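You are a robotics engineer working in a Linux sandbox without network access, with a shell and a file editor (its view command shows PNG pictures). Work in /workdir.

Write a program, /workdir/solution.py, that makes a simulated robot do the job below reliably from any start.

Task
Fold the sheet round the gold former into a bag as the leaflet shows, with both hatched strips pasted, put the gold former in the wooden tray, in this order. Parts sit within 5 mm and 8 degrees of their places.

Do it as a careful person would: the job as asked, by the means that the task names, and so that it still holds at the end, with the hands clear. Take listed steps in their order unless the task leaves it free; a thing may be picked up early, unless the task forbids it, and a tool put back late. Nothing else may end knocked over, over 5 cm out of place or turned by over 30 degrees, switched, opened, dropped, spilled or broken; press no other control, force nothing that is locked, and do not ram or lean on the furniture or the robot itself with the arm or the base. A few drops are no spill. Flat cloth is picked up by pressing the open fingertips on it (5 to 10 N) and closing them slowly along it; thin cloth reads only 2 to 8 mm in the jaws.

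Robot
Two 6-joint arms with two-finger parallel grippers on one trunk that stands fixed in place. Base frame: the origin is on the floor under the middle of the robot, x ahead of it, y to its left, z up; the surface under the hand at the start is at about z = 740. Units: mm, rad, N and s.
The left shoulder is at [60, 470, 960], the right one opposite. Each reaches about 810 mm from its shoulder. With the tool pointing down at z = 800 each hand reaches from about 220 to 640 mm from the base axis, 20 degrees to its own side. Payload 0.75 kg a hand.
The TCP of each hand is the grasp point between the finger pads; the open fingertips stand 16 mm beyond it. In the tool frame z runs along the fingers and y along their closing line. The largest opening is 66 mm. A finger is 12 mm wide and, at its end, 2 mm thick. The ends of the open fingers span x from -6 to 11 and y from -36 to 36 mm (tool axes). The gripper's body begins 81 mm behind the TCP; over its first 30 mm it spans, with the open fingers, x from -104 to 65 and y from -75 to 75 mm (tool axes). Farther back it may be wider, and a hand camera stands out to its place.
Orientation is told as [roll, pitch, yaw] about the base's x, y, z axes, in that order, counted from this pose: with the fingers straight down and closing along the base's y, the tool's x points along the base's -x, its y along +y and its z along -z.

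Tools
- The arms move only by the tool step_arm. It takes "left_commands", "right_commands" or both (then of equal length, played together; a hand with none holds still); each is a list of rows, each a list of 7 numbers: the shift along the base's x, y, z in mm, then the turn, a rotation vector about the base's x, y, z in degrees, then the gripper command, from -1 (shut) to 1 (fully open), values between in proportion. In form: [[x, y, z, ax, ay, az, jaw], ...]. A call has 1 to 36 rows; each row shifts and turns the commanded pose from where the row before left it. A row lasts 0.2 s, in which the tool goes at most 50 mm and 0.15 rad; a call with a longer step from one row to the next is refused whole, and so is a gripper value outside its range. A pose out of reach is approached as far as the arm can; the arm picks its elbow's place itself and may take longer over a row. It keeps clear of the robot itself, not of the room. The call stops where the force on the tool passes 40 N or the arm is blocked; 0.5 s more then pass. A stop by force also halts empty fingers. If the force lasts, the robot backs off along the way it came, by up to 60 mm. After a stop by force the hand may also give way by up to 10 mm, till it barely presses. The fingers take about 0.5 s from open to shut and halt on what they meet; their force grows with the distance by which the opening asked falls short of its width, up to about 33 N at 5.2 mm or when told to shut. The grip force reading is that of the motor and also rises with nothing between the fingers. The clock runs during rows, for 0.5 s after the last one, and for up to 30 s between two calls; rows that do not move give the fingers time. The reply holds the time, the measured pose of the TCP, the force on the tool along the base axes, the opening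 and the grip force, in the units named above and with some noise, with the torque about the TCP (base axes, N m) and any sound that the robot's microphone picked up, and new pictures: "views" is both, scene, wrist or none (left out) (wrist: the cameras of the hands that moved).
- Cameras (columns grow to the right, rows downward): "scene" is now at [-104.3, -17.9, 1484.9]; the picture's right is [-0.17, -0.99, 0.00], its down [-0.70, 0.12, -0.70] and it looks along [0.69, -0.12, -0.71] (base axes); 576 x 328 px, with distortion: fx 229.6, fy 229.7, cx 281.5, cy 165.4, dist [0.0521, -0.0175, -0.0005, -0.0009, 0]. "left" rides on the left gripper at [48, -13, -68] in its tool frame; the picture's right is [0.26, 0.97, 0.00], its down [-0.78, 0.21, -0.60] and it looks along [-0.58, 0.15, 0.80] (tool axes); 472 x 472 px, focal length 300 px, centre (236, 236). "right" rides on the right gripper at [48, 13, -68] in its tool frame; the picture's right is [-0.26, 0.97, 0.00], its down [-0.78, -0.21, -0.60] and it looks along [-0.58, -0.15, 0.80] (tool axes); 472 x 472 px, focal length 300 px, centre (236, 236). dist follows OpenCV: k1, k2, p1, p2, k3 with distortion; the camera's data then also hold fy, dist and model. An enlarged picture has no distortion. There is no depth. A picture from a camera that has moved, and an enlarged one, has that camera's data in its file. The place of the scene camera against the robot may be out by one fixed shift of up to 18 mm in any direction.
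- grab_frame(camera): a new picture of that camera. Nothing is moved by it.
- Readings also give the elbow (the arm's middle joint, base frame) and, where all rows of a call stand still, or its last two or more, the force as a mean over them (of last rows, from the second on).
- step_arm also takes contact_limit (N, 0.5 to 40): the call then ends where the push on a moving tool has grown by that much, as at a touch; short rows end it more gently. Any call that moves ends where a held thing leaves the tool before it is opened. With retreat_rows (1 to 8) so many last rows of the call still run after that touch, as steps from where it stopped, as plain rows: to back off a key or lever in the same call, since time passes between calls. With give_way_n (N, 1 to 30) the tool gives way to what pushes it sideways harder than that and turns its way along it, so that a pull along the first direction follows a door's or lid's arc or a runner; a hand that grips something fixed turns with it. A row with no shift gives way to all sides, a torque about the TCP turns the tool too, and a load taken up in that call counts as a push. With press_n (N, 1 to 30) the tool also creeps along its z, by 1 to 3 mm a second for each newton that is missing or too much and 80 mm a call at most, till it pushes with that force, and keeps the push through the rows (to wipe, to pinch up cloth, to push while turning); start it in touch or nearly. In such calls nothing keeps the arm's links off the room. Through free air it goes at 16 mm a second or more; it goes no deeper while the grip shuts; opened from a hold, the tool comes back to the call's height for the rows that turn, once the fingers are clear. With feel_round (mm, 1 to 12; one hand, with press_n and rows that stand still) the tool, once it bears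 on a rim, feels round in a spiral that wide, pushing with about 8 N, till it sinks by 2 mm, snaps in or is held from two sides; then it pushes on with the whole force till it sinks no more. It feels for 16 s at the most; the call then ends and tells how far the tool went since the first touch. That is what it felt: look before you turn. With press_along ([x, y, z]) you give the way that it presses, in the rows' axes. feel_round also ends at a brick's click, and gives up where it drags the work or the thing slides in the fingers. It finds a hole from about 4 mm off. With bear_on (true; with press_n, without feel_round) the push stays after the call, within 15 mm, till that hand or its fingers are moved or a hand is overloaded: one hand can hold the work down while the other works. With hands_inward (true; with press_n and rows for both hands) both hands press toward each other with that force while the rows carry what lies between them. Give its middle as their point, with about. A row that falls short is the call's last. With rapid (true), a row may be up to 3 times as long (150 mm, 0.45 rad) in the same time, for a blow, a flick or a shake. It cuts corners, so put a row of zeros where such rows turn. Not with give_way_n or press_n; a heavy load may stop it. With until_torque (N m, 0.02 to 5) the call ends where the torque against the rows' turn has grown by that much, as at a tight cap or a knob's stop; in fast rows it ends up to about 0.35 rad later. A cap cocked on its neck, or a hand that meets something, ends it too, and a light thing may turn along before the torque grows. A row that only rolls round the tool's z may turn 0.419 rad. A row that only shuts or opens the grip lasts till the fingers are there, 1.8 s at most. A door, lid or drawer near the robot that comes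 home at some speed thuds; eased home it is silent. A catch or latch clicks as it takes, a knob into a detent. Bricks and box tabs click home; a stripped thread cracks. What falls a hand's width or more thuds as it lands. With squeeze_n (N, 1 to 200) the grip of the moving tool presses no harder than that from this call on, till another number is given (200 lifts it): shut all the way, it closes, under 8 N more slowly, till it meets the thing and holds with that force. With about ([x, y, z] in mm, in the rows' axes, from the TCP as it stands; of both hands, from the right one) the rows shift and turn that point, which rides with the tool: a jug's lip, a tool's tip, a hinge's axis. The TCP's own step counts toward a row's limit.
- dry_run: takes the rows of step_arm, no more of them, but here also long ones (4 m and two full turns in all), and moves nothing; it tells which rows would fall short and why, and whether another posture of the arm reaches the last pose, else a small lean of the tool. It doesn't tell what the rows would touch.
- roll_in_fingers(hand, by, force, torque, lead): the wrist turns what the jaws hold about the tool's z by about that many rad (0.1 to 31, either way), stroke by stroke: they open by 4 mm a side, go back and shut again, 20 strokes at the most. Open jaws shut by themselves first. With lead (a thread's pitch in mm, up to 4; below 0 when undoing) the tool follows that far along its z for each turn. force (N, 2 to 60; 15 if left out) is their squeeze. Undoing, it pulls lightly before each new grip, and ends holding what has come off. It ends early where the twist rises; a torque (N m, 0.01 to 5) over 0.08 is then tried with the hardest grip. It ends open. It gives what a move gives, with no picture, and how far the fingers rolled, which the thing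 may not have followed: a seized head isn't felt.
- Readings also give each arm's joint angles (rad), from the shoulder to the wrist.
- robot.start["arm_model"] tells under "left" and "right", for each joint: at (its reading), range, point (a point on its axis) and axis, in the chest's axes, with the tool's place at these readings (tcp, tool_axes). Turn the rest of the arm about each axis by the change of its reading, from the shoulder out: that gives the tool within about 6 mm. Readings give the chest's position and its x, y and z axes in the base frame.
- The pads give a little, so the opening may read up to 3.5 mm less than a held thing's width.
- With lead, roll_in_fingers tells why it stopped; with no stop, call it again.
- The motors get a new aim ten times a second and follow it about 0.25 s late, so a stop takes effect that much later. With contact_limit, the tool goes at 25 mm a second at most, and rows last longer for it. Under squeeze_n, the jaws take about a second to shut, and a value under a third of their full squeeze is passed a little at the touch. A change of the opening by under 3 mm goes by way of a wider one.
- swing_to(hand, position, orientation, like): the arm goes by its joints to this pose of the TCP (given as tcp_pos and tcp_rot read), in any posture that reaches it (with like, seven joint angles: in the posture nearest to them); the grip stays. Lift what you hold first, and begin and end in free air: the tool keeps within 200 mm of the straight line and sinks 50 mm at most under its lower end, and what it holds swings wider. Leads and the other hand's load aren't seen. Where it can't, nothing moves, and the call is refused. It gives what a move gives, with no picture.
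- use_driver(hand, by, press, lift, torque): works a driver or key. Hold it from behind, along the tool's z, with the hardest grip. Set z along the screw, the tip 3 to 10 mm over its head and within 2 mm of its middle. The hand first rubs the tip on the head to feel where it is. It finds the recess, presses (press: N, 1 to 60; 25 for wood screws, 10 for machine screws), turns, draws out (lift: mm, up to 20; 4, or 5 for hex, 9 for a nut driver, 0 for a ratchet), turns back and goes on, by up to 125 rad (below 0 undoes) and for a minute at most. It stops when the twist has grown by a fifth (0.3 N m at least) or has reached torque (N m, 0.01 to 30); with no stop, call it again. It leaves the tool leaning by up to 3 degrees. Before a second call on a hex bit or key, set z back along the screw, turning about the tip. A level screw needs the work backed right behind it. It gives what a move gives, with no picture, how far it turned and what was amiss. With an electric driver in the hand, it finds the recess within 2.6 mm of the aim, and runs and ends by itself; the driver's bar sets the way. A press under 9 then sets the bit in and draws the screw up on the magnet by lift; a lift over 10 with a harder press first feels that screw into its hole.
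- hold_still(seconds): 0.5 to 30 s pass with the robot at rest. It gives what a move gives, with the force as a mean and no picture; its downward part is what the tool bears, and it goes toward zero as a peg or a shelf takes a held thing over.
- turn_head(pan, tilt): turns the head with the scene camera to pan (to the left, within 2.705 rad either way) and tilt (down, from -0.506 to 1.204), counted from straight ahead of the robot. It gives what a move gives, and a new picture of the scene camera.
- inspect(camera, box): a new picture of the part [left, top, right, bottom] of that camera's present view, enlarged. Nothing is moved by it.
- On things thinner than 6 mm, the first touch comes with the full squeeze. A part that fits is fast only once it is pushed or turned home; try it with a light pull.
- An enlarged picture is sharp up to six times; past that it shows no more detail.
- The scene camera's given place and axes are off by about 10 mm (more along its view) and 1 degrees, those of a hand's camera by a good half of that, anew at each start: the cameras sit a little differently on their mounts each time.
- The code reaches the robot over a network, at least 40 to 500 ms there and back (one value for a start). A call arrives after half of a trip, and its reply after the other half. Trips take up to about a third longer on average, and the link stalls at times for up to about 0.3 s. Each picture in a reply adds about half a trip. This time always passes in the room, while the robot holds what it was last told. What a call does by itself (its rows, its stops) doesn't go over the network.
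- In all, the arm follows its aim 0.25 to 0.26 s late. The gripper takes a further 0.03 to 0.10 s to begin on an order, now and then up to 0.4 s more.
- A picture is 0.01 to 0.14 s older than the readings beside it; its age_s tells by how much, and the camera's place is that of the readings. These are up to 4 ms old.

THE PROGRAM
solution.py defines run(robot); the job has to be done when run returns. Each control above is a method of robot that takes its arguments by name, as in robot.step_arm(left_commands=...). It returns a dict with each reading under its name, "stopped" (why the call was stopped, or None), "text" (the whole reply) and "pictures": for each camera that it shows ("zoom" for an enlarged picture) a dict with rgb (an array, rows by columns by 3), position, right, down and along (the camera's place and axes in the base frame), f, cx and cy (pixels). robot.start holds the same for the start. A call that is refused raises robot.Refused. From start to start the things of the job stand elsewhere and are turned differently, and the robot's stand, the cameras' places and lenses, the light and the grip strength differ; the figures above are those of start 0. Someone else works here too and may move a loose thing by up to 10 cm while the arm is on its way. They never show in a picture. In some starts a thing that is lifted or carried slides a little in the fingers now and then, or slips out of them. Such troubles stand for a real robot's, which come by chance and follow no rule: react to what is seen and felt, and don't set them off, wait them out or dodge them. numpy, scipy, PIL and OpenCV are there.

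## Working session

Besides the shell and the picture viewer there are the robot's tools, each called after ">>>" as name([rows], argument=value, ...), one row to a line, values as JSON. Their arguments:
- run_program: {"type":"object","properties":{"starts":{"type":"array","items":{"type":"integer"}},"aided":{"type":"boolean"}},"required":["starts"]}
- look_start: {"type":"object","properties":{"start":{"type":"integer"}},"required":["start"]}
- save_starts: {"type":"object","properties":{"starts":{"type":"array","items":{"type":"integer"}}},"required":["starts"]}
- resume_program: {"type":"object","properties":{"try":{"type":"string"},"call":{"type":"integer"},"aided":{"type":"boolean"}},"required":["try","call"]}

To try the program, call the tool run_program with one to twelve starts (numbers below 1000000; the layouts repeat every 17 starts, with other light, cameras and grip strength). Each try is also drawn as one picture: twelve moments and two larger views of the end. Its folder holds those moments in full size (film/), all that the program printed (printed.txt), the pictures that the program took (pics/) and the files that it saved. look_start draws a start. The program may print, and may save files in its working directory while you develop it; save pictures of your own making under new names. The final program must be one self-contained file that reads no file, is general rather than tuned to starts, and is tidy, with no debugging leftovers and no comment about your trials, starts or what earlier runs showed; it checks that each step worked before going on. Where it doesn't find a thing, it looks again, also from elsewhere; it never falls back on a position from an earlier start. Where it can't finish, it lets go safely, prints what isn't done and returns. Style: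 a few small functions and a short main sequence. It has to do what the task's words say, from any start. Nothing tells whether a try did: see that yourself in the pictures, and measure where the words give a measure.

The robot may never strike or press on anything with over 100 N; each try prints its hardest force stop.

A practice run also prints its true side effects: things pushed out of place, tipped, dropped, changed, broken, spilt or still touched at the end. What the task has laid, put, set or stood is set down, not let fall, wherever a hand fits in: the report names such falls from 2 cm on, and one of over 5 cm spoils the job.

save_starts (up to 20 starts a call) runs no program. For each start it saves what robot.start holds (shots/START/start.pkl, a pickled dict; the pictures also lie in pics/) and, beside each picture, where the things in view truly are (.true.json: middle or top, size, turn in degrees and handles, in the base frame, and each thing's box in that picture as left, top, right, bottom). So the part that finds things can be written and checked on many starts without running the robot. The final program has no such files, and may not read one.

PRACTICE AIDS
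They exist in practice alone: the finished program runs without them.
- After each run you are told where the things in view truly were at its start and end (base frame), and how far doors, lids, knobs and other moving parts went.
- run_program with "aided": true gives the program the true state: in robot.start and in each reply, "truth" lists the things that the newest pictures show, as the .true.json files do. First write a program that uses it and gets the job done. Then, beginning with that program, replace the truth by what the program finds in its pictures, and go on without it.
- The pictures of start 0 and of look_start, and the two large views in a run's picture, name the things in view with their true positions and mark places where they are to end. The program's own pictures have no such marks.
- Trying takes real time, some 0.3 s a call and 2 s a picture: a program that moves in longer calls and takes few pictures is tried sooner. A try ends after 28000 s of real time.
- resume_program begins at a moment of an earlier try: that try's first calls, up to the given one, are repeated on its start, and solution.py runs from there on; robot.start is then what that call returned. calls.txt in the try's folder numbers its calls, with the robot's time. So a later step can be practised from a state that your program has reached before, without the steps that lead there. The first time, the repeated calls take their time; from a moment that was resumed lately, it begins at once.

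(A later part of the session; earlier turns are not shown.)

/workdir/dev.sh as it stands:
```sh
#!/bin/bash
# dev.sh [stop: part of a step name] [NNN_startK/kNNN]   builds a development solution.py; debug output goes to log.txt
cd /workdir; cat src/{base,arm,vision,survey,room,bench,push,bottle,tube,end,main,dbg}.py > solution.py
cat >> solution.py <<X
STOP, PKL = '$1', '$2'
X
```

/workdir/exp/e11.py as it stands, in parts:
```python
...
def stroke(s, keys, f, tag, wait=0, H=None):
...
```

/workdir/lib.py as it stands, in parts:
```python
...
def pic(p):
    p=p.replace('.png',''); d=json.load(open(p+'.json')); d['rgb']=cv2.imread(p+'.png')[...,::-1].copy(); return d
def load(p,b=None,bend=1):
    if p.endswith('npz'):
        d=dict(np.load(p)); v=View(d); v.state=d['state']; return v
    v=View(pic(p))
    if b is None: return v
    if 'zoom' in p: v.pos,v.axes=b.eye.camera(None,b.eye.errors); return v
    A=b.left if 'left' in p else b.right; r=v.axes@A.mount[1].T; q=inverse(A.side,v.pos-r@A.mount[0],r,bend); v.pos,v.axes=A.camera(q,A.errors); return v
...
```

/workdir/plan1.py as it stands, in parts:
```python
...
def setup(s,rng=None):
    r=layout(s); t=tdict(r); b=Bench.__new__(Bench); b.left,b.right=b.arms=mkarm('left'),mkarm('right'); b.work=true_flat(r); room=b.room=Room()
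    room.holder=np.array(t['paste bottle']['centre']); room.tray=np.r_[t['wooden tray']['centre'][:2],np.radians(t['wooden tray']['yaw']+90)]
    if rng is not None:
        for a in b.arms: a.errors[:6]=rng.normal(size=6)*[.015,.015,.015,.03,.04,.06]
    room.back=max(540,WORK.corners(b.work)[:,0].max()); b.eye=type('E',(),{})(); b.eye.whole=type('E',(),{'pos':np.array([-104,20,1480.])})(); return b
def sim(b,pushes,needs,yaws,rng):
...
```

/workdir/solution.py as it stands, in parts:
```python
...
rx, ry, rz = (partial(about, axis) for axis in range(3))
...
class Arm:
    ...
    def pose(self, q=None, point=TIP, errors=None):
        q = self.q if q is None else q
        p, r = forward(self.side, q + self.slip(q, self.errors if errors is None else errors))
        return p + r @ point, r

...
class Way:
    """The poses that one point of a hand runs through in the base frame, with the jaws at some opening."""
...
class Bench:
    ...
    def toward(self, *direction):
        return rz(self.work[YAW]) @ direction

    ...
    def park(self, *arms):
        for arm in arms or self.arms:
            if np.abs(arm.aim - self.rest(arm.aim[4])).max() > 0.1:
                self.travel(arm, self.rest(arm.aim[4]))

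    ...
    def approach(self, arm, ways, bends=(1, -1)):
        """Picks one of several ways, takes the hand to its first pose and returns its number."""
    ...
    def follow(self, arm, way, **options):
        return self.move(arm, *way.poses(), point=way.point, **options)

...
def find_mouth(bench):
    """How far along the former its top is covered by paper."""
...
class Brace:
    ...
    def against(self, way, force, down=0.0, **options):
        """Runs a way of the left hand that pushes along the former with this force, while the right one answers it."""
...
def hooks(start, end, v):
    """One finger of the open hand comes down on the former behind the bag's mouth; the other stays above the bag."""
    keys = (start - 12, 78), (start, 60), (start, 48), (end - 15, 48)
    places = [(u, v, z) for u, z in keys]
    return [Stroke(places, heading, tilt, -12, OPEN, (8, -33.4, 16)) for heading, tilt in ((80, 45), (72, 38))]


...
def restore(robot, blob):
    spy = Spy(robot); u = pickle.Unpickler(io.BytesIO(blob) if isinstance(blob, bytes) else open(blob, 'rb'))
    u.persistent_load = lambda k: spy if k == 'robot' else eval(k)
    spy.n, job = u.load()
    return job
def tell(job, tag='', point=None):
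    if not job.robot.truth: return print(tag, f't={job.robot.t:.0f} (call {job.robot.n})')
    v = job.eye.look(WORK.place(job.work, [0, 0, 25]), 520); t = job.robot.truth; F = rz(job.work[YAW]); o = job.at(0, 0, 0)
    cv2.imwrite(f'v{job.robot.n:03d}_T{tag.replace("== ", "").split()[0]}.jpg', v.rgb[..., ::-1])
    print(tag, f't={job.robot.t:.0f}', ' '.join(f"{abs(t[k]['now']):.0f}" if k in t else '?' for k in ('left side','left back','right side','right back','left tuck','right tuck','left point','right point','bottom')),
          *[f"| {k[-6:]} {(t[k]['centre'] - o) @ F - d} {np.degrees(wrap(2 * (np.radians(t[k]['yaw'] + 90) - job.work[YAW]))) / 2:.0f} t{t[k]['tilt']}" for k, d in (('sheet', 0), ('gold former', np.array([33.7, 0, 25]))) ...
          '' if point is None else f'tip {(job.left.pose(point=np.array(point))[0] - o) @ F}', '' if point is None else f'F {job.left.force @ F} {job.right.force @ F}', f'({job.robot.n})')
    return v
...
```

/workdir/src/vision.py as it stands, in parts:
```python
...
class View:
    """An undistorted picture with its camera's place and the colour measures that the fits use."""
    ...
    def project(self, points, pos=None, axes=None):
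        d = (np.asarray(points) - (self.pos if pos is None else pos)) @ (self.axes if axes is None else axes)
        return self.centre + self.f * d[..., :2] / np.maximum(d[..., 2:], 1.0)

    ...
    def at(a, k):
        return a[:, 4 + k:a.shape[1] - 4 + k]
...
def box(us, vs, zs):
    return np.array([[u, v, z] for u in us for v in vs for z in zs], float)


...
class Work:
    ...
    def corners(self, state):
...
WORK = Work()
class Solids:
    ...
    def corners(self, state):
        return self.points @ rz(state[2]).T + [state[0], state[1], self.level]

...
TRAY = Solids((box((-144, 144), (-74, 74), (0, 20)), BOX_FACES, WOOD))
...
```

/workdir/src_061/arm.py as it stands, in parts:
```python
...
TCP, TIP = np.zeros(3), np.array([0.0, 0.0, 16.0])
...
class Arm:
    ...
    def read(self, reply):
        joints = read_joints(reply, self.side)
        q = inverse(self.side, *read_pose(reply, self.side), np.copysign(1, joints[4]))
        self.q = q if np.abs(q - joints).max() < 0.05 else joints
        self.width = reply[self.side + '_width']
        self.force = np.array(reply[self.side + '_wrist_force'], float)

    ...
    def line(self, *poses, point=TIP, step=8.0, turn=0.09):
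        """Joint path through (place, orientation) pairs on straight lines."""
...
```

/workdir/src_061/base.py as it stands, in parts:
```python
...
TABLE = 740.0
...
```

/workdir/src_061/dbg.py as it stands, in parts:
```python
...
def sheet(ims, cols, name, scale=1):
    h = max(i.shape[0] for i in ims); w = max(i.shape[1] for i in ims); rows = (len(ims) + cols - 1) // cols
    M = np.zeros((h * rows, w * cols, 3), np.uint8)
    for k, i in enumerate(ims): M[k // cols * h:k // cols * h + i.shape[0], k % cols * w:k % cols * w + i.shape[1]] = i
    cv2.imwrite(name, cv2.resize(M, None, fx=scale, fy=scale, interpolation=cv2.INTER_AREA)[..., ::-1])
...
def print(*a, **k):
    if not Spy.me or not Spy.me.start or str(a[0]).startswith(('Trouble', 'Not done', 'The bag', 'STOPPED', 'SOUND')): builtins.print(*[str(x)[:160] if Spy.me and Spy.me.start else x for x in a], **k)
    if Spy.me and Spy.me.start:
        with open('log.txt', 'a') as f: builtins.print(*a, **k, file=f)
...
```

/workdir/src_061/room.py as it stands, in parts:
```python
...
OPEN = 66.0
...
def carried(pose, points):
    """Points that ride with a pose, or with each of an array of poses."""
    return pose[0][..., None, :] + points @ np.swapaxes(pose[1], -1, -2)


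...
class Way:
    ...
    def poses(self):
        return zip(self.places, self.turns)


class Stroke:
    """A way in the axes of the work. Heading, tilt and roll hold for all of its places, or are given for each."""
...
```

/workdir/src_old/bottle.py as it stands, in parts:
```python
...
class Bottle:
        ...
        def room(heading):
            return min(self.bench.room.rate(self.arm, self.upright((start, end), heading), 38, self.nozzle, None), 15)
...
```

View /workdir/m.png

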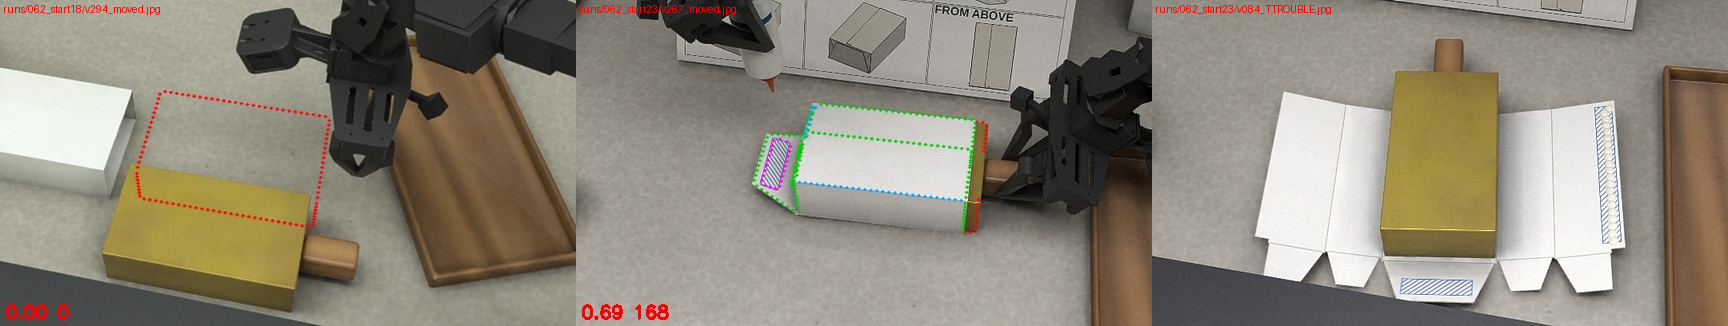

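```bash
cd /workdir; cat lib.py | head -20; cat > t.py <<'X'
from lib import *
def dense(jaw):
    P=[]
    for z in np.linspace(16,-73,30):
        x0=np.interp(-z,[-16,50,73],[-2,-27,-27]); x1=np.interp(-z,[-16,50,73],[8,32,32])
        y0=jaw/2+0.1*(16-z); y1=jaw/2+np.interp(-z,[-16,42,73],[2,27,27])
        for x in np.linspace(x0,x1,9):
            for y in np.linspace(y0,y1,5): P+= [(x,y,z),(x,-y,z)]
    L=np.linspace
    return np.vstack([P,box(L(-18,25,7),L(-76,76,25),L(-73,-110,6)),box(L(42,65,5),L(-25,25,9),L(-66,-111,8)),box(L(-115,-55,9),L(-25,25,9),L(-93,-140,8)),box(L(-30,30,7),L(-30,30,7),L(-110,-230,16))])
st=np.array([0,0,0.])
for ug,tr in ((126,33),(126,27),(131,33),(131,27)):
  w=Stroke([(ug,0,27)],180,tr,180,55,TCP).at(st); R=carried((w.places[0],w.turns[0]),dense(26)); T=cKDTree(R)
  for hd,tl,ro in ((80,45,-12),(72,38,-12),(65,40,-5),(65,45,-12),(60,45,0)):
    out=[]
    for v in (-30,-20,-10,-5,0):
        w=Stroke([(76,v,78),(88,v,60),(88,v,48),(95,v,68)],hd,tl,ro,OPEN,(8,-33.4,16)).at(st)
        d=[]
        for p,r in w.poses():
            Lp=carried((p-r@w.point,r),dense(66)); d.append(T.query(Lp)[0].min())
        out.append(np.round([min(d[:3]),d[3]]))
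    p,r=w.places[2],w.turns[2]
    print(ug,tr,hd,tl,ro,*out,'other tip',np.round(p+r@(np.array([8,33.4,16])-w.point)-TABLE*Z),'face n',np.round(r[:,1],2),'corner2',np.round(r@[-10,0,0],1))
X
python t.py
```

```text
import time,sys,json,glob
for f in 'base arm vision survey room bench push bottle tube end main dbg'.split(): exec(open(f'/workdir/src/{f}.py').read())
class Fk: start={}; Refused=0
def pic(p):
    p=p.replace('.png',''); d=json.load(open(p+'.json')); d['rgb']=cv2.imread(p+'.png')[...,::-1].copy(); return d
def load(p,b=None,bend=1):
    if p.endswith('npz'):
        d=dict(np.load(p)); v=View(d); v.state=d['state']; return v
    v=View(pic(p))
    if b is None: return v
    if 'zoom' in p: v.pos,v.axes=b.eye.camera(None,b.eye.errors); return v
    A=b.left if 'left' in p else b.right; r=v.axes@A.mount[1].T; q=inverse(A.side,v.pos-r@A.mount[0],r,bend); v.pos,v.axes=A.camera(q,A.errors); return v
def masks(v):
    o=v.rgb.copy(); o[v.gold]=255,255,0; o[v.wood]=255,0,0; o[v.dark]=0,0,120; return o
126 33 80 45 -12 [20. 19.] [16. 11.] [8. 2.] [4. 2.] [2. 1.] other tip [25. 21. 58.] face n [-0.9  0.3  0.1] corner2 [3.2 6.5 6.9]
126 33 72 38 -12 [20. 15.] [12.  7.] [4. 1.] [1. 1.] [1. 1.] other tip [29. 31. 57.] face n [-0.9  0.5  0.1] corner2 [4.4 6.7 6. ]
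126 33 65 40 -5 [23. 17.] [15.  9.] [7. 1.] [3. 2.] [3. 1.] other tip [30. 32. 52.] face n [-0.9  0.5  0.1] corner2 [4.  6.5 6.4]
126 33 65 45 -12 [24. 21.] [21. 14.] [14.  6.] [10.  3.] [6. 1.] other tip [33. 37. 58.] face n [-0.8  0.6  0.1] corner2 [4.8 5.4 6.9]
126 33 60 45 0 [26. 21.] [19. 13.] [12.  5.] [8. 1.] [7. 2.] other tip [30. 33. 48.] face n [-0.9  0.5  0. ] corner2 [3.5 6.1 7.1]
126 27 80 45 -12 [14. 14.] [9. 7.] [4. 2.] [1. 1.] [1. 1.] other tip [25. 21. 58.] face n [-0.9  0.3  0.1] corner2 [3.2 6.5 6.9]
126 27 72 38 -12 [14. 12.] [7. 3.] [2. 1.] [1. 1.] [0. 0.] other tip [29. 31. 57.] face n [-0.9  0.5  0.1] corner2 [4.4 6.7 6. ]
126 27 65 40 -5 [18. 13.] [9. 4.] [1. 1.] [2. 1.] [1. 0.] other tip [30. 32. 52.] face n [-0.9  0.5  0.1] corner2 [4.  6.5 6.4]
126 27 65 45 -12 [19. 16.] [14.  9.] [7. 1.] [4. 1.] [1. 1.] other tip [33. 37. 58.] face n [-0.8  0.6  0.1] corner2 [4.8 5.4 6.9]
126 27 60 45 0 [21. 16.] [14.  8.] [6. 2.] [2. 1.] [3. 2.] other tip [30. 33. 48.] face n [-0.9  0.5  0. ] corner2 [3.5 6.1 7.1]
131 33 80 45 -12 [24. 21.] [18. 12.] [9. 4.] [5. 1.] [2. 1.] other tip [25. 21. 58.] face n [-0.9  0.3  0.1] corner2 [3.2 6.5 6.9]
131 33 72 38 -12 [23. 17.] [15.  9.] [6. 2.] [2. 2.] [2. 2.] other tip [29. 31. 57.] face n [-0.9  0.5  0.1] corner2 [4.4 6.7 6. ]
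131 33 65 40 -5 [25. 19.] [17. 11.] [9. 3.] [6. 2.] [6. 2.] other tip [30. 32. 52.] face n [-0.9  0.5  0.1] corner2 [4.  6.5 6.4]
131 33 65 45 -12 [29. 24.] [24. 16.] [16.  9.] [13.  6.] [9. 2.] other tip [33. 37. 58.] face n [-0.8  0.6  0.1] corner2 [4.8 5.4 6.9]
131 33 60 45 0 [29. 23.] [22. 15.] [15.  8.] [13.  6.] [12.  6.] other tip [30. 33. 48.] face n [-0.9  0.5  0. ] corner2 [3.5 6.1 7.1]
131 27 80 45 -12 [19. 17.] [12.  8.] [5. 1.] [2. 1.] [0. 1.] other tip [25. 21. 58.] face n [-0.9  0.3  0.1] corner2 [3.2 6.5 6.9]
131 27 72 38 -12 [18. 13.] [9. 4.] [1. 2.] [2. 1.] [1. 1.] other tip [29. 31. 57.] face n [-0.9  0.5  0.1] corner2 [4.4 6.7 6. ]
131 27 65 40 -5 [20. 14.] [12.  6.] [4. 2.] [2. 1.] [1. 1.] other tip [30. 32. 52.] face n [-0.9  0.5  0.1] corner2 [4.  6.5 6.4]
131 27 65 45 -12 [24. 19.] [17. 10.] [10.  3.] [7. 2.] [3. 2.] other tip [33. 37. 58.] face n [-0.8  0.6  0.1] corner2 [4.8 5.4 6.9]
131 27 60 45 0 [24. 18.] [16. 10.] [8. 2.] [5. 2.] [3. 1.] other tip [30. 33. 48.] face n [-0.9  0.5  0. ] corner2 [3.5 6.1 7.1]
```

```bash
cd /workdir
cat exp/e30.py | head -8; cat > exp/e31.py <<'X'
def drive2(bench, start, end, v, down):
    left, brace, u = bench.left, bench.brace, bench.toward(*U)
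    ways = [stroke.at(bench.work) for stroke in hooks(start, end, v)]
    k = bench.approach(left, ways); way = ways[k]; print('hook', k, 'v', v, 'down', down)
    bench.follow(left, way[1:2], within=1.5)
    bench.follow(left, way[2:3], step=4, free=False, ease=False)
    brace.against(way[2:3], 0, down=4)
    way, force, aim, reached = way[2:3], 11, start, start
    way.places[0, 2] = left.pose(point=way.point)[0][2]
    with suppress(Trouble):
        while reached > end and reached - aim < 24:
            step = 5
            aim, way.places = aim - step, way.places - step * u
            brace.against(way, -force, down=down, step=4)
            reached = (left.pose(point=way.point)[0] - bench.at(0, 0, 0)) @ u
            F = rz(bench.work[YAW]); print('   ', round(aim), round(force), (left.pose(point=way.point)[0] - bench.at(0, 0, 0)) @ F, carried(brace.arm.pose(point=TCP), brace.marks)[:, 2] - 765, left.force @ F, brace.arm.force @ F)
            force = np.clip(11 + (reached - aim), 11, 26)
    back = left.pose(point=way.point)[0] + 4 * u
    brace.against(Way(back + [0 * Z, 20 * Z], way.turns[[0, 0]], OPEN, way.point), 0)
    tell(bench, 'off', way.point)
def run(robot):
    b = restore(robot, '/workdir/runs/062_start24/k256.pkl')
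    print('brace tilt', np.degrees(np.arccos(-b.right.pose()[1][2, 2])), b.work[:3])
    for v, down in ((-22, 4), (-30, 10), (-30, 4), (-12, 4), (0, 4), (20, 4)):
        b.park(b.left); m = find_mouth(b)
        drive2(b, min(m + 5, 88), m - 9, v, down)
X
./dev.sh; cat exp/e31.py >> solution.py
```

```text
def run(robot):
    b = restore(robot, '/workdir/runs/059_start17/k148.pkl')
    try:
        roll = BLADE_ROLLS[b.approach(b.left, [blade_reach(roll).at(b.work) for roll in BLADE_ROLLS])]
        for f in (L_TUCK, R_TUCK):
            for force in (8, 11, 14, 17): fold_flap(b, f, roll, 0, force)
        for n in (-4, -2.5, -1, 0.5, 2, 3.5): fold_flap(b, L_POINT, roll, n, 17)
        for force in (8, 11, 14, 17, 20, 23): fold_flap(b, R_POINT, roll, 0, force)
```

>>> resume_program(try="062_start24", call=256, aided=true)

```text
start 24: the program ran to its end; ended at 914 s after 81 calls; force stops 0; side effects: bg former is still touched; picture: runs/063_start24/film.png
truly, at the start (base frame, mm): white scored sheet middle [419.0, 119.0, 740.0], turned -147.0 degrees; gold former middle [437.0, 91.0, 765.0], turned -147.0 degrees; tray top [532.0, -175.0, 745.0], turned -90.0 degrees; white scored sheet right point flap middle [260.0, 131.0, 759.0], turned to -0.0 degrees (shut 90.0, open 0.0); white scored sheet right tuck flap middle [306.0, 157.0, 746.0], turned to -0.0 degrees (shut 90.0, open 0.0); white scored sheet right back flap middle [310.0, 49.0, 760.0], turned to 6.4 degrees (shut 90.0, open 0.0); white scored sheet bottom flap middle [364.0, 206.0, 748.0], turned to 19.9 degrees (shut 90.0, open 0.0); white scored sheet right side flap middle [356.0, 78.0, 746.0], turned to 11.4 degrees (shut 90.0, open 0.0); white scored sheet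 left tuck flap middle [432.0, 237.0, 745.0], turned to -0.0 degrees (shut 90.0, open 0.0); wooden tray middle [532.0, -175.0, 750.0], turned -90.0 degrees; white scored sheet left side flap middle [482.0, 158.0, 745.0], turned to 11.4 degrees (shut 90.0, open 0.0); white scored sheet left point flap middle [474.0, 268.0, 759.0], turned to -0.0 degrees (shut 90.0, open 0.0); white scored sheet left back flap middle [527.0, 187.0, 760.0], turned to 6.4 degrees (shut 90.0, open 0.0); paste bottle middle [480.0, 430.0, 821.0], turned -90.0 degrees
truly, at the end (base frame, mm): white scored sheet middle [346.0, 171.0, 741.0], turned -178.0 degrees; gold former middle [349.0, 73.0, 765.0], turned -178.0 degrees; white scored sheet left back flap middle [365.0, 170.0, 790.0], turned to 90.6 degrees (shut 90.0, open 0.0); white scored sheet right back flap middle [327.0, 169.0, 792.0], turned to 89.7 degrees (shut 90.0, open 0.0); white scored sheet left side flap middle [395.0, 171.0, 766.0], turned to 90.2 degrees (shut 90.0, open 0.0); white scored sheet right side flap middle [296.0, 167.0, 767.0], turned to 91.2 degrees (shut 90.0, open 0.0); white scored sheet left point flap middle [364.0, 251.0, 775.0], turned to 89.1 degrees (shut 90.0, open 0.0); white scored sheet left tuck flap middle [379.0, 250.0, 766.0], turned to 88.8 degrees (shut 90.0, open 0.0); white scored sheet right point flap middle [322.0, 250.0, 776.0], turned to 89.1 degrees (shut 90.0, open 0.0); white scored sheet bottom flap middle [343.0, 252.0, 764.0], turned to 89.5 degrees (shut 90.0, open 0.0); white scored sheet right tuck flap middle [307.0, 248.0, 767.0], turned to 88.8 degrees (shut 90.0, open 0.0); wooden tray middle [532.0, -175.0, 750.0], turned -90.0 degrees; paste bottle middle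 [481.0, 431.0, 821.0], turned -88.0 degrees
truly, parts that move: white scored sheet right point flap turns from 90 (shut) to 0 (open) degrees: -0 at the start, -0 to 90.6 on the way, 89.1 at the end; white scored sheet right tuck flap turns from 90 (shut) to 0 (open) degrees: -0 at the start, -0 to 89.9 on the way, 88.8 at the end; white scored sheet right back flap turns from 90 (shut) to 0 (open) degrees: 6.4 at the start, 4.7 to 89.7 on the way, 89.7 at the end; white scored sheet bottom flap turns from 90 (shut) to 0 (open) degrees: 19.9 at the start, 16.5 to 89.5 on the way, 89.5 at the end; white scored sheet right side flap turns from 90 (shut) to 0 (open) degrees: 11.4 at the start, 8.4 to 91.3 on the way, 91.2 at the end; white scored sheet left tuck flap turns from 90 (shut) to 0 (open) degrees: -0 at the start, -0 to 89.8 on the way, 88.8 at the end; white scored sheet left side flap turns from 90 (shut) to 0 (open) degrees: 11.4 at the start, 11.4 to 91.7 on the way, 90.2 at the end; white scored sheet left point flap turns from 90 (shut) to 0 (open) degrees: -0 at the start, -0 to 90.6 on the way, 89.1 at the end
```

```bash
cd /workdir; cut -c1-150 runs/063_start24/log.txt
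```

```text
brace tilt 33.68029322068494 [340.6 105.7  -1.5]
   mouth 83
hook 1 v -22 down 4
    83 11 [ 81.9 -19.3  50.3] [ 0.8 -0.4] [21.8  3.5 -4.5] [-10.7   1.5   0.2]
    78 11 [ 81.  -19.3  50.8] [ 1.6 -0.2] [23.9  4.  -6.5] [-11.3  -0.3  -0.1]
    73 14 [ 79.3 -18.7  51.2] [2.6 0.4] [28.4  4.7 -6.3] [-13.5  -3.4  -0.4]
    68 17 [ 76.8 -18.5  52.1] [3.6 1.5] [31.4  4.1 -6.6] [-17.1  -2.    0.8]
    63 20 [ 71.1 -18.6  52. ] [3.2 1.8] [29.1  2.4 -5.9] [-19.1  -2.3   1.1]
off t=741 90 91 91 90 89 89 89 89 90 | sheet [-11.6   8.    1. ] -2 t1 | former [-0.3  6.6  1. ] -2 t1 tip [ 71.  -23.7  73.7] F [-1.2  0.1 -1.4] [-2.
   mouth 70
hook 1 v -30 down 10
    70 11 [ 68.7 -30.6  50.2] [-0.  -0.3] [20.8  3.5 -1. ] [-8.3 -0.7  0.2]
    65 11 [ 67.7 -30.3  50.3] [1.1 0.1] [24.6  3.5 -2.2] [-11.5  -2.   -0.8]
    60 13 [ 66.4 -30.   50.9] [1.9 0.5] [29.4  3.8 -3.3] [-16.3  -1.7   0. ]
    55 17 [ 64.3 -29.5  51. ] [2.9 0.9] [33.8  4.3 -2.9] [-23.8   0.7   0.1]
    50 20 [ 61.4 -28.8  51.5] [4.1 1.5] [36.1  5.4 -4.1] [-28.    1.7   0.5]
off t=778 90 91 91 90 89 89 89 89 90 | sheet [-17.8  11.3   1. ] -4 t1 | former [-1.5  8.8  1. ] -3 t1 tip [ 58.6 -36.7  70.7] F [-0.3  0.  -3.1] [-0.
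   mouth 64
hook 1 v -30 down 4
    64 11 [ 61.5 -29.6  50.3] [ 0.4 -0.1] [22.1  4.1 -6.5] [-10.7   0.2  -0.1]
    59 11 [ 61.1 -30.   50.8] [1.  0.1] [24.7  4.  -7.1] [-10.4  -1.   -0.3]
    54 13 [ 60.  -29.9  51.2] [2.8 0.8] [24.8  4.2 -6.9] [-15.9   0.7  -0.2]
    49 17 [ 57.2 -29.6  52.1] [4.3 1.7] [31.4  4.2 -7.8] [-19.2  -2.7   0.2]
    44 18 [ 53.8 -28.9  52.4] [5.2 2.2] [29.2  3.  -9. ] [-23.5  -0.6   0.5]
off t=812 90 91 91 90 89 89 89 89 90 | sheet [-25.2  11.9   1. ] -4 t0 | former [-2.  9.  1.] -3 t0 tip [ 53.8 -34.3  76. ] F [6.7 3.  0.8] [-0.2 -0.2
   mouth 57
hook 0 v -12 down 4
    57 11 [ 55.  -14.2  50.2] [ 0.3 -0.8] [20.8  2.7 -5.8] [-14.    6.2   0.9]
    52 11 [ 54.  -14.5  50.6] [ 1.1 -0.3] [24.3  2.9 -6.8] [-15.9   4.5   0. ]
    47 13 [ 52.6 -14.3  50.9] [ 1.9 -0.1] [26.9  3.6 -8.7] [-17.7   2.2  -0.6]
    42 16 [ 49.6 -14.6  51. ] [3.5 0.9] [30.8  2.4 -7. ] [-19.8  -0.4  -1.2]
    37 18 [ 25.1 -13.9  50.3] [-0.1 -0.4] [16.9  3.6 -3.6] [-12.2   0.4   3. ]
off t=849 90 91 91 90 89 89 89 89 90 | sheet [-56.   10.6   1. ] -2 t0 | former [-1.7  7.1  0. ] -2 t0 tip [ 28.7 -14.   72.1] F [-5.  -0.4 -0.9] [ 3.
   mouth 25
hook 0 v 0 down 4
    25 11 [25.5  1.4 50.6] [ 0.3 -0. ] [20.5  3.4 -8.3] [-9.4 -0.7  0.1]
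    20 11 [24.2  1.  50.9] [1.3 0.4] [21.6  3.  -8.6] [-11.4   1.2   0.8]
    15 15 [19.9  1.3 51.1] [2.  0.4] [22.7  1.5 -8. ] [-11.5  -1.3   0.4]
    10 16 [15.7  1.4 50.7] [1.5 0.4] [24.3  0.6 -6.7] [-12.6  -0.6   0.7]
off t=882 90 91 91 90 89 89 89 89 90 | sheet [-65.1   8.2   1. ] -1 t0 | former [-1.8  6.1  0. ] -1 t0 tip [18.7  0.8 74.8] F [ 2.8  1.6 -1.7] [ 1.  -
   mouth 16
hook 0 v 20 down 4
    16 11 [16.  18.5 50.4] [-0.2 -0.3] [18.2  2.9 -4.3] [-7.8 -0.1  1.4]
    11 11 [ 6.8 20.1 51.3] [-0.8 -0.5] [11.   2.2 -0.5] [-5.7  0.1  0.1]
off t=913 90 91 91 90 89 89 89 89 90 | sheet [-66.2   7.8   1. ] -1 t0 | former [-1.9  5.7  0. ] -1 t0 tip [12.5 20.7 71.3] F [-1.5  0.7 -2.1] [-1.3  
```

```bash
cd /workdir; cat > e.py <<'X'
from lib import *
v=load('runs/062_start24/v146_sheet.npz'); im=v.rgb.copy()
for x in (180,200,220,240,260):
    p=v.project([[x,-200,740],[x,400,740]]); cv2.line(im,tuple(p[0].astype(int)),tuple(p[1].astype(int)),(255,0,0),1); q=v.project([x,260,740]); cv2.putText(im,str(x),tuple(q.astype(int)),0,0.4,(255,255,0))
cv2.imwrite('m.png',cv2.resize(im[...,::-1],None,fx=1.6,fy=1.6))
X
python e.py; for r in runs/06[12]_start*; do echo $r $(grep -h "== taking" $r/log.txt | sed 's/.*| sheet//' | cut -c1-35) $(grep "search former" $r/log.txt | head -1 | sed 's/.*fit//'); done
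sed -i 's/^for ug,tr.*/for ug,tr in ((126,33),(126,27),(129,33),(129,27)):/; s/^  for hd,tl,ro.*/  for hd,tl,ro in ((80,45,-12),(72,38,-12)):/; s/for v in (-30,-20,-10,-5,0):/for s,v in ((88,-25),(88,-22),(78,-3),(74,-3),(70,-3),(66,-3)):/; s/\[(76,v,78),(88,v,60),(88,v,48),(95,v,68)\]/[(s-12,v,78),(s,v,60),(s,v,48),(s,v-4,70)]/' t.py; python t.py | cut -c1-80
```

```text
runs/061_start21 [-180.4 3.8 0. ] -3 t0 | for 0.93 88 [335.6 143.8 -93.9]
runs/061_start28 [-171.2 0.6 0. ] -4 t0 | for 0.73 69 [ 356.9 131.1 -102.9]
runs/061_start33 [-213.3 -43.4 0. ] 25 t0 | for 1.0 105 [411.9 111.7 -75. ]
runs/062_start18 [-187.8 -2.5 0. ] -1 t0 | for 1.0 104 [360.7 105.9 -89.5]
runs/062_start20 [-189.9 9.8 0. ] -4 t0 | for 0.99 102 [404.3 17.6 -92.5]
runs/062_start22 [-187.7 -19.4 0. ] 5 t0 | form 1.0 105 [470.3 108.9 -89.8]
runs/062_start23 [-178.4 -5.1 0. ] 3 t0 | form 1.0 93 [435.7 150. -85.8]
runs/062_start24
runs/062_start34 [-185.2 -5.3 0. ] 4 t0 | form 1.0 103 [374.3 106.1 -81.8]
126 33 80 45 -12 [18. 20.] [17. 17.] [5. 7.] [ 8. 11.] [11. 14.] [15. 18.] other
126 33 72 38 -12 [16. 17.] [14. 14.] [4. 8.] [ 8. 12.] [12. 15.] [16. 19.] other
126 27 80 45 -12 [13. 16.] [11. 13.] [2. 2.] [3. 2.] [4. 6.] [ 7. 10.] other tip
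126 27 72 38 -12 [11. 12.] [9. 9.] [2. 1.] [1. 4.] [4. 7.] [ 7. 11.] other tip [
129 33 80 45 -12 [21. 21.] [19. 18.] [ 7. 10.] [10. 13.] [14. 17.] [17. 21.] oth
129 33 72 38 -12 [18. 18.] [15. 16.] [ 7. 11.] [11. 14.] [15. 18.] [19. 22.] oth
129 27 80 45 -12 [15. 17.] [12. 14.] [2. 2.] [3. 5.] [6. 9.] [ 9. 12.] other tip
129 27 72 38 -12 [13. 13.] [10. 11.] [1. 3.] [3. 6.] [ 7. 10.] [10. 14.] other t
```

View /workdir/m.png

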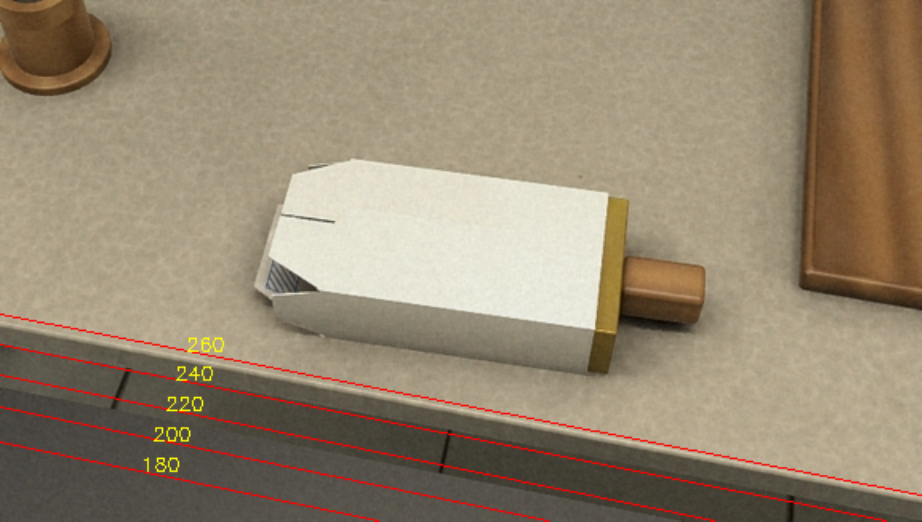

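```bash
cd /workdir; cat > e.py <<'X'
from lib import *
ims=[]
for r in '061_start21 061_start28 061_start33 062_start18 062_start20 062_start22 062_start23 062_start34'.split():
    v=load(sorted(glob.glob(f'runs/{r}/v*_sheet.npz'))[-1]); im=v.rgb.copy()
    for x in (255,):
        p=v.project([[x,-200,740],[x,400,740]]); cv2.line(im,tuple(p[0].astype(int)),tuple(p[1].astype(int)),(255,0,0),1)
    ims.append(im)
sheet(ims,4,'m.png',0.6)
X
python e.py; cat sim.py; cat plan1.py
```

```text
# kinematic dry run of the whole job with stubbed senses: sim.py seeds...
import time,sys,json,glob
for f in 'base arm vision survey room bench push bottle tube end main dbg'.split(): exec(compile(''.join(l if '# DBG' not in l else '\n' for l in open(f'src/{f}.py')),f'src/{f}.py','exec'))
src=open('plan1.py').read(); exec(src[src.index('def layout'):src.index('def sim(')])
print=builtins.print
class Fk: start={}; Refused=KeyError
b0=restore(Fk(),'runs/059_start28/k009.pkl')
def one(s):
    rng=np.random.default_rng(s); b=setup(s%17,rng); log=[]; n=rng.normal
    b.room.holder=np.r_[b.room.holder[:2]+n(size=2)*3,0]; b.room.tray+=n(size=3)*[3,3,.01]; b.work[:3]+=n(size=3)*[3,3,.01]
    rig=b.rig=Rig.__new__(Rig); rig.left,rig.right=b.arms; b.move,b.grip=rig.move,None; worst=[99,'']; calls=[0]
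    for a,a0 in zip(b.arms,b0.arms): a.mount=a0.mount; a.width=66; a.force=np.zeros(3); a.push=np.zeros(3)
    def play(paths,**k):
        calls[0]+=max(map(len,paths.values()))+6
        for a,p in paths.items():
            g=b.room.hand_gap(a,np.array(p),max(a.jaw,a.width if a.jaw==0 and a.held else 0)).min()
            if g<worst[0] and not (a is b.left and any(f.name in('take','put_back','fly') for f in traceback.extract_stack())): worst[:]=g,a.side+':'+'/'.join(f.name for f in traceback.extract_stack()[2:-1])
            a.q=a.aim=p[-1]
        d=cdist(*[carried(a.pose(point=TCP),hand_points(a.jaw)) for a in b.arms]).min()
        if d<12: log.append(f'HANDS{d:.0f}')
    def grip(a,o): a.jaw=o; a.held=o==0; a.width=o or 28; return a.width
    def setp(a,q): a.q=a.aim=q
    for a in b.arms: a.held=False
    rig.play=play; b.grip=grip; rig.set_posture=setp
    b.robot=type('R',(),{'hold_still':lambda *a,**k:None,'Refused':KeyError})()
    def fw(): b.work[:3]+=n(size=3)*[2.5,2.5,.025]
    b.find_work=fw; b.find_tray=b.find_holder=lambda:None; b.confirm=lambda *a,**k:None; b.hand_view=lambda *a,**k:None
    b.search=lambda *a,**k:type('F',(),{'state':b.work[:3].copy()})
    G=globals(); G['sight_band']=lambda v,ax:(np.r_[b.room.holder[:2],857],ax) if ax[2]==-1 else (Bottle.NOZZLE-101*unit(Bottle.NOZZLE),unit(Bottle.NOZZLE))
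    G['bare_spots']=lambda *a:[]; m=iter([83,83,-77]); G['find_mouth']=lambda *a:next(m)
    G['look_at_end']=lambda *a:type('F',(),{'scan':lambda k,v:v[-1],'share':1})
    sh=G.setdefault('shove0',shove)
    def sh2(bench,push,count): log.append('p'); sh(bench,push,count)
    G['shove']=sh2
    try:
        for prepare,steps in STAGES[1:]:
            if prepare is not Bench.find_tray: prepare(b)
            log.append(str((b.work[:3]*[1,1,57.3]).round().astype(int)))
            for f in steps.values(): f(b)
            let_go(b)
        res='ok'
    except Trouble as e: res='FAIL '+str(e)+' '+'/'.join(f.name for f in traceback.extract_tb(e.__traceback__)[1:])
    print(s,s%17,res,''.join(log),f'gap {worst[0]:.0f} {worst[1] if worst[0]<3 else ""} {calls[0]/5:.0f}s',flush=True)
for s in map(int,sys.argv[1:]): one(s)
import time,sys,json,glob
for f in 'base arm vision survey room bench push bottle tube end dbg'.split(): exec(open(f'src/{f}.py').read())
def layout(s):
    th={}
    for f in glob.glob(f'shots/{s}/pics/*.true.json'):
        for x in json.load(open(f))['things']: th[x['name']]=x
    return {'truth':list(th.values())}
def mkarm(side):
    a=Arm.__new__(Arm); a.side=side; a.errors=np.zeros(13); a.q=a.aim=np.array([0,-.3,1.8,0,1.3,0]); a.jaw=66; return a
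def setup(s,rng=None):
    r=layout(s); t=tdict(r); b=Bench.__new__(Bench); b.left,b.right=b.arms=mkarm('left'),mkarm('right'); b.work=true_flat(r); room=b.room=Room()
    room.holder=np.array(t['paste bottle']['centre']); room.tray=np.r_[t['wooden tray']['centre'][:2],np.radians(t['wooden tray']['yaw']+90)]
    if rng is not None:
        for a in b.arms: a.errors[:6]=rng.normal(size=6)*[.015,.015,.015,.03,.04,.06]
    room.back=max(540,WORK.corners(b.work)[:,0].max()); b.eye=type('E',(),{})(); b.eye.whole=type('E',(),{'pos':np.array([-104,20,1480.])})(); return b
def sim(b,pushes,needs,yaws,rng):
    log=[]
    def shove(bench,push,count):
        st=push.stations(bench.work[:3])[:count+1]; g=bench.room.clearance(footprint(bench.work),st).min()
        bench.work[:3]=st[-1]+rng.normal(size=3)*[2.5,2.5,.025]; log.append(f'{pushes.index(push)}x{count}({g:.0f})')
    globals()['shove']=shove; b.find_work=lambda:None; t=time.time()
    try: arrange(b,pushes,needs,yaws); res='ok'
    except Trouble as e: res='FAIL '+str(e)[:25]
    return f"{res} {' '.join(log)} -> {(b.work[:3]*[1,1,57.3]).round()} room {least_room(needs,b.work[None,:3])[0]:.0f} {time.time()-t:.0f}s"
_p=print; print=lambda *a,**k:None
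if __name__=='__main__':
  for s in map(int,sys.argv[1:]):
    rng=np.random.default_rng(s); b=setup(s%17,rng if s>16 else None)
    _p(s,(b.work[:3]*[1,1,57.3]).round(),sim(b,SHEET_PUSHES,tube_needs(b),np.r_[-30:31:10,150:211:10],rng))
    b.work[[L_SIDE,L_BACK,R_SIDE,R_BACK]]=np.pi/2
    _p('      ',sim(b,TUBE_PUSHES,end_needs(b),np.r_[-118:-55:8],rng),flush=True)
```

View /workdir/m.png

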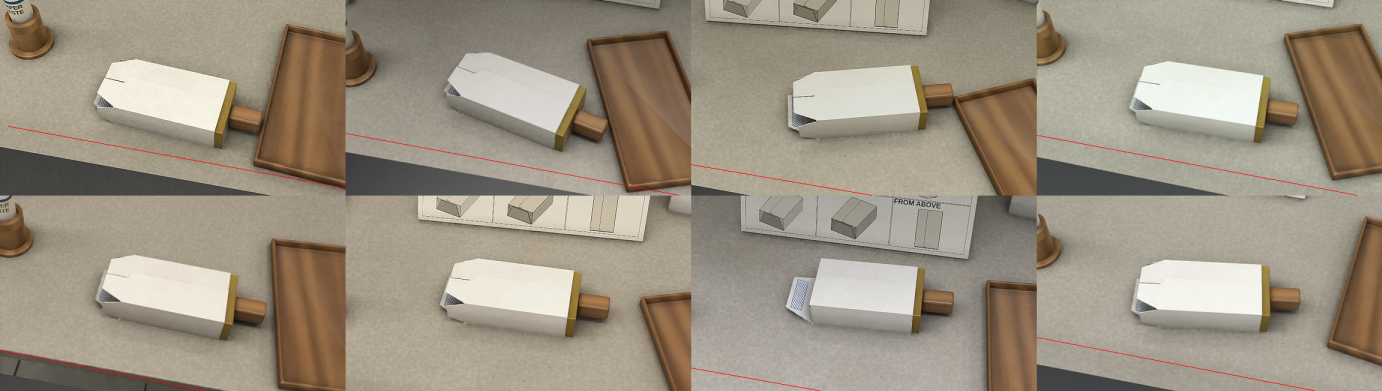

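```bash
cd /workdir; cat src/survey.py | sed -n 1,60p; cat > e.py <<'X'
from lib import *
src=open('plan1.py').read(); exec(src[src.index('def layout'):src.index('def sim(')])
ims=[]
for s in range(17):
    f=glob.glob(f'shots/{s}/pics/*scene.png')[0]; d=pic(f); K=np.array([[d['f'],0,d['cx']],[0,d['fy'],d['cy']],[0,0,1]]); d['rgb']=cv2.undistort(d['rgb'],K,np.array(d['dist'])); v=View(d)
    xs,ys=np.meshgrid(np.arange(760,160,-3.),np.arange(600,-450,-3.),indexing='ij'); px=v.project(np.stack([xs,ys,0*xs+740],-1)).astype(np.float32)
    im=cv2.remap(v.rgb,px,None,cv2.INTER_LINEAR)
    for x in (255,300,540): im[int((760-x)/3),::3]=255,0,0
    b=setup(s); cv2.putText(im,f"{s} {WORK.corners(b.work)[:,0].min():.0f} {TRAY.corners(b.room.tray)[:,0].min():.0f}",(3,15),0,0.5,(255,255,0),2); ims.append(im)
sheet(ims,5,'m.png',1)
X
python e.py
```

```text
# ---------------------------------------------------------------- finding things, and tying cameras and arms together

class Eye:
    """The scene camera, turned to the table once. It gives enlarged pictures round a place."""

    def __init__(self, robot):
        self.robot = robot
        self.picture = robot.turn_head(pan=0.2, tilt=0.9)['pictures']['scene']
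        self.whole = View(self.picture)
        self.errors = np.zeros(6)

    def camera(self, _, errors):
        return self.whole.pos + errors[3:], rot(errors[:3]) @ self.whole.axes

    def look(self, place, width):
        whole, (pos, axes) = self.whole, self.camera(None, self.errors)
        n = (whole.project(place, pos, axes) - whole.centre) / whole.f
        k1, k2 = self.picture.get('dist', (0, 0))[:2]
        size = np.array(whole.light.shape[::-1])
        half = size / 2 * np.clip(width * whole.f / ((place - pos) @ axes[:, 2]) / size[0], 1 / 6, 1)
        middle = np.clip(whole.centre + whole.f * n * (1 + k1 * (n @ n) + k2 * (n @ n) ** 2), half, size - half)
        reply = self.robot.inspect(camera='scene', box=[int(k) for k in np.r_[middle - half, middle + half]])
        view = View(reply['pictures']['zoom'])
        view.pos, view.axes = pos, axes
        return view


def locate(view, model, yaws):
    """How well (0 to 1) the image of a model on the table can cover a patch of its colour, and where."""
    mask = (view.gold if model.colour == GOLD else view.wood).astype(np.uint8)
    mask = cv2.morphologyEx(cv2.morphologyEx(mask, cv2.MORPH_OPEN, np.ones((2, 2))), cv2.MORPH_CLOSE, np.ones((3, 3)))
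    count, labels, stats, middles = cv2.connectedComponentsWithStats(mask)
    best = 0.0, np.zeros(3)
    for k in range(1, count):
        target = view.on_level(middles[k], TABLE + 25)[:2]
        if stats[k, cv2.CC_STAT_AREA] < 80 or not (190 < target[0] < 720 and -520 < target[1] < 700):
            continue
        patch = labels == k
        for yaw in yaws:
            trial = np.r_[target, yaw]
            for _ in range(2):
                m = cv2.moments((paint(view, model, trial) == model.colour).astype(np.uint8))
                if m['m00']:
                    trial[:2] += target - view.on_level(np.array([m['m10'], m['m01']]) / m['m00'], TABLE + 25)[:2]
            image = paint(view, model, trial)
            right = np.where(image == model.colour, patch, (image == WOOD) & view.wood)
            score = np.count_nonzero(right) / np.count_nonzero(patch | (image != WHITE))
            if score > best[0]:
                best = score, trial
    return best


class Survey:
    """Finds the errors of arms and cameras from sightings of the work, which lies still at each of its stations."""
    ARM = np.r_[0.03, 0.03, 0.03, 0.045, 0.05, 0.08, 0.0015, [0.008] * 3, [7.0] * 3]
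    EYE = np.r_[[0.015] * 3, [12.0] * 3]
    NOISE = np.r_[[0.0015] * 3, [0.3] * 3]
```

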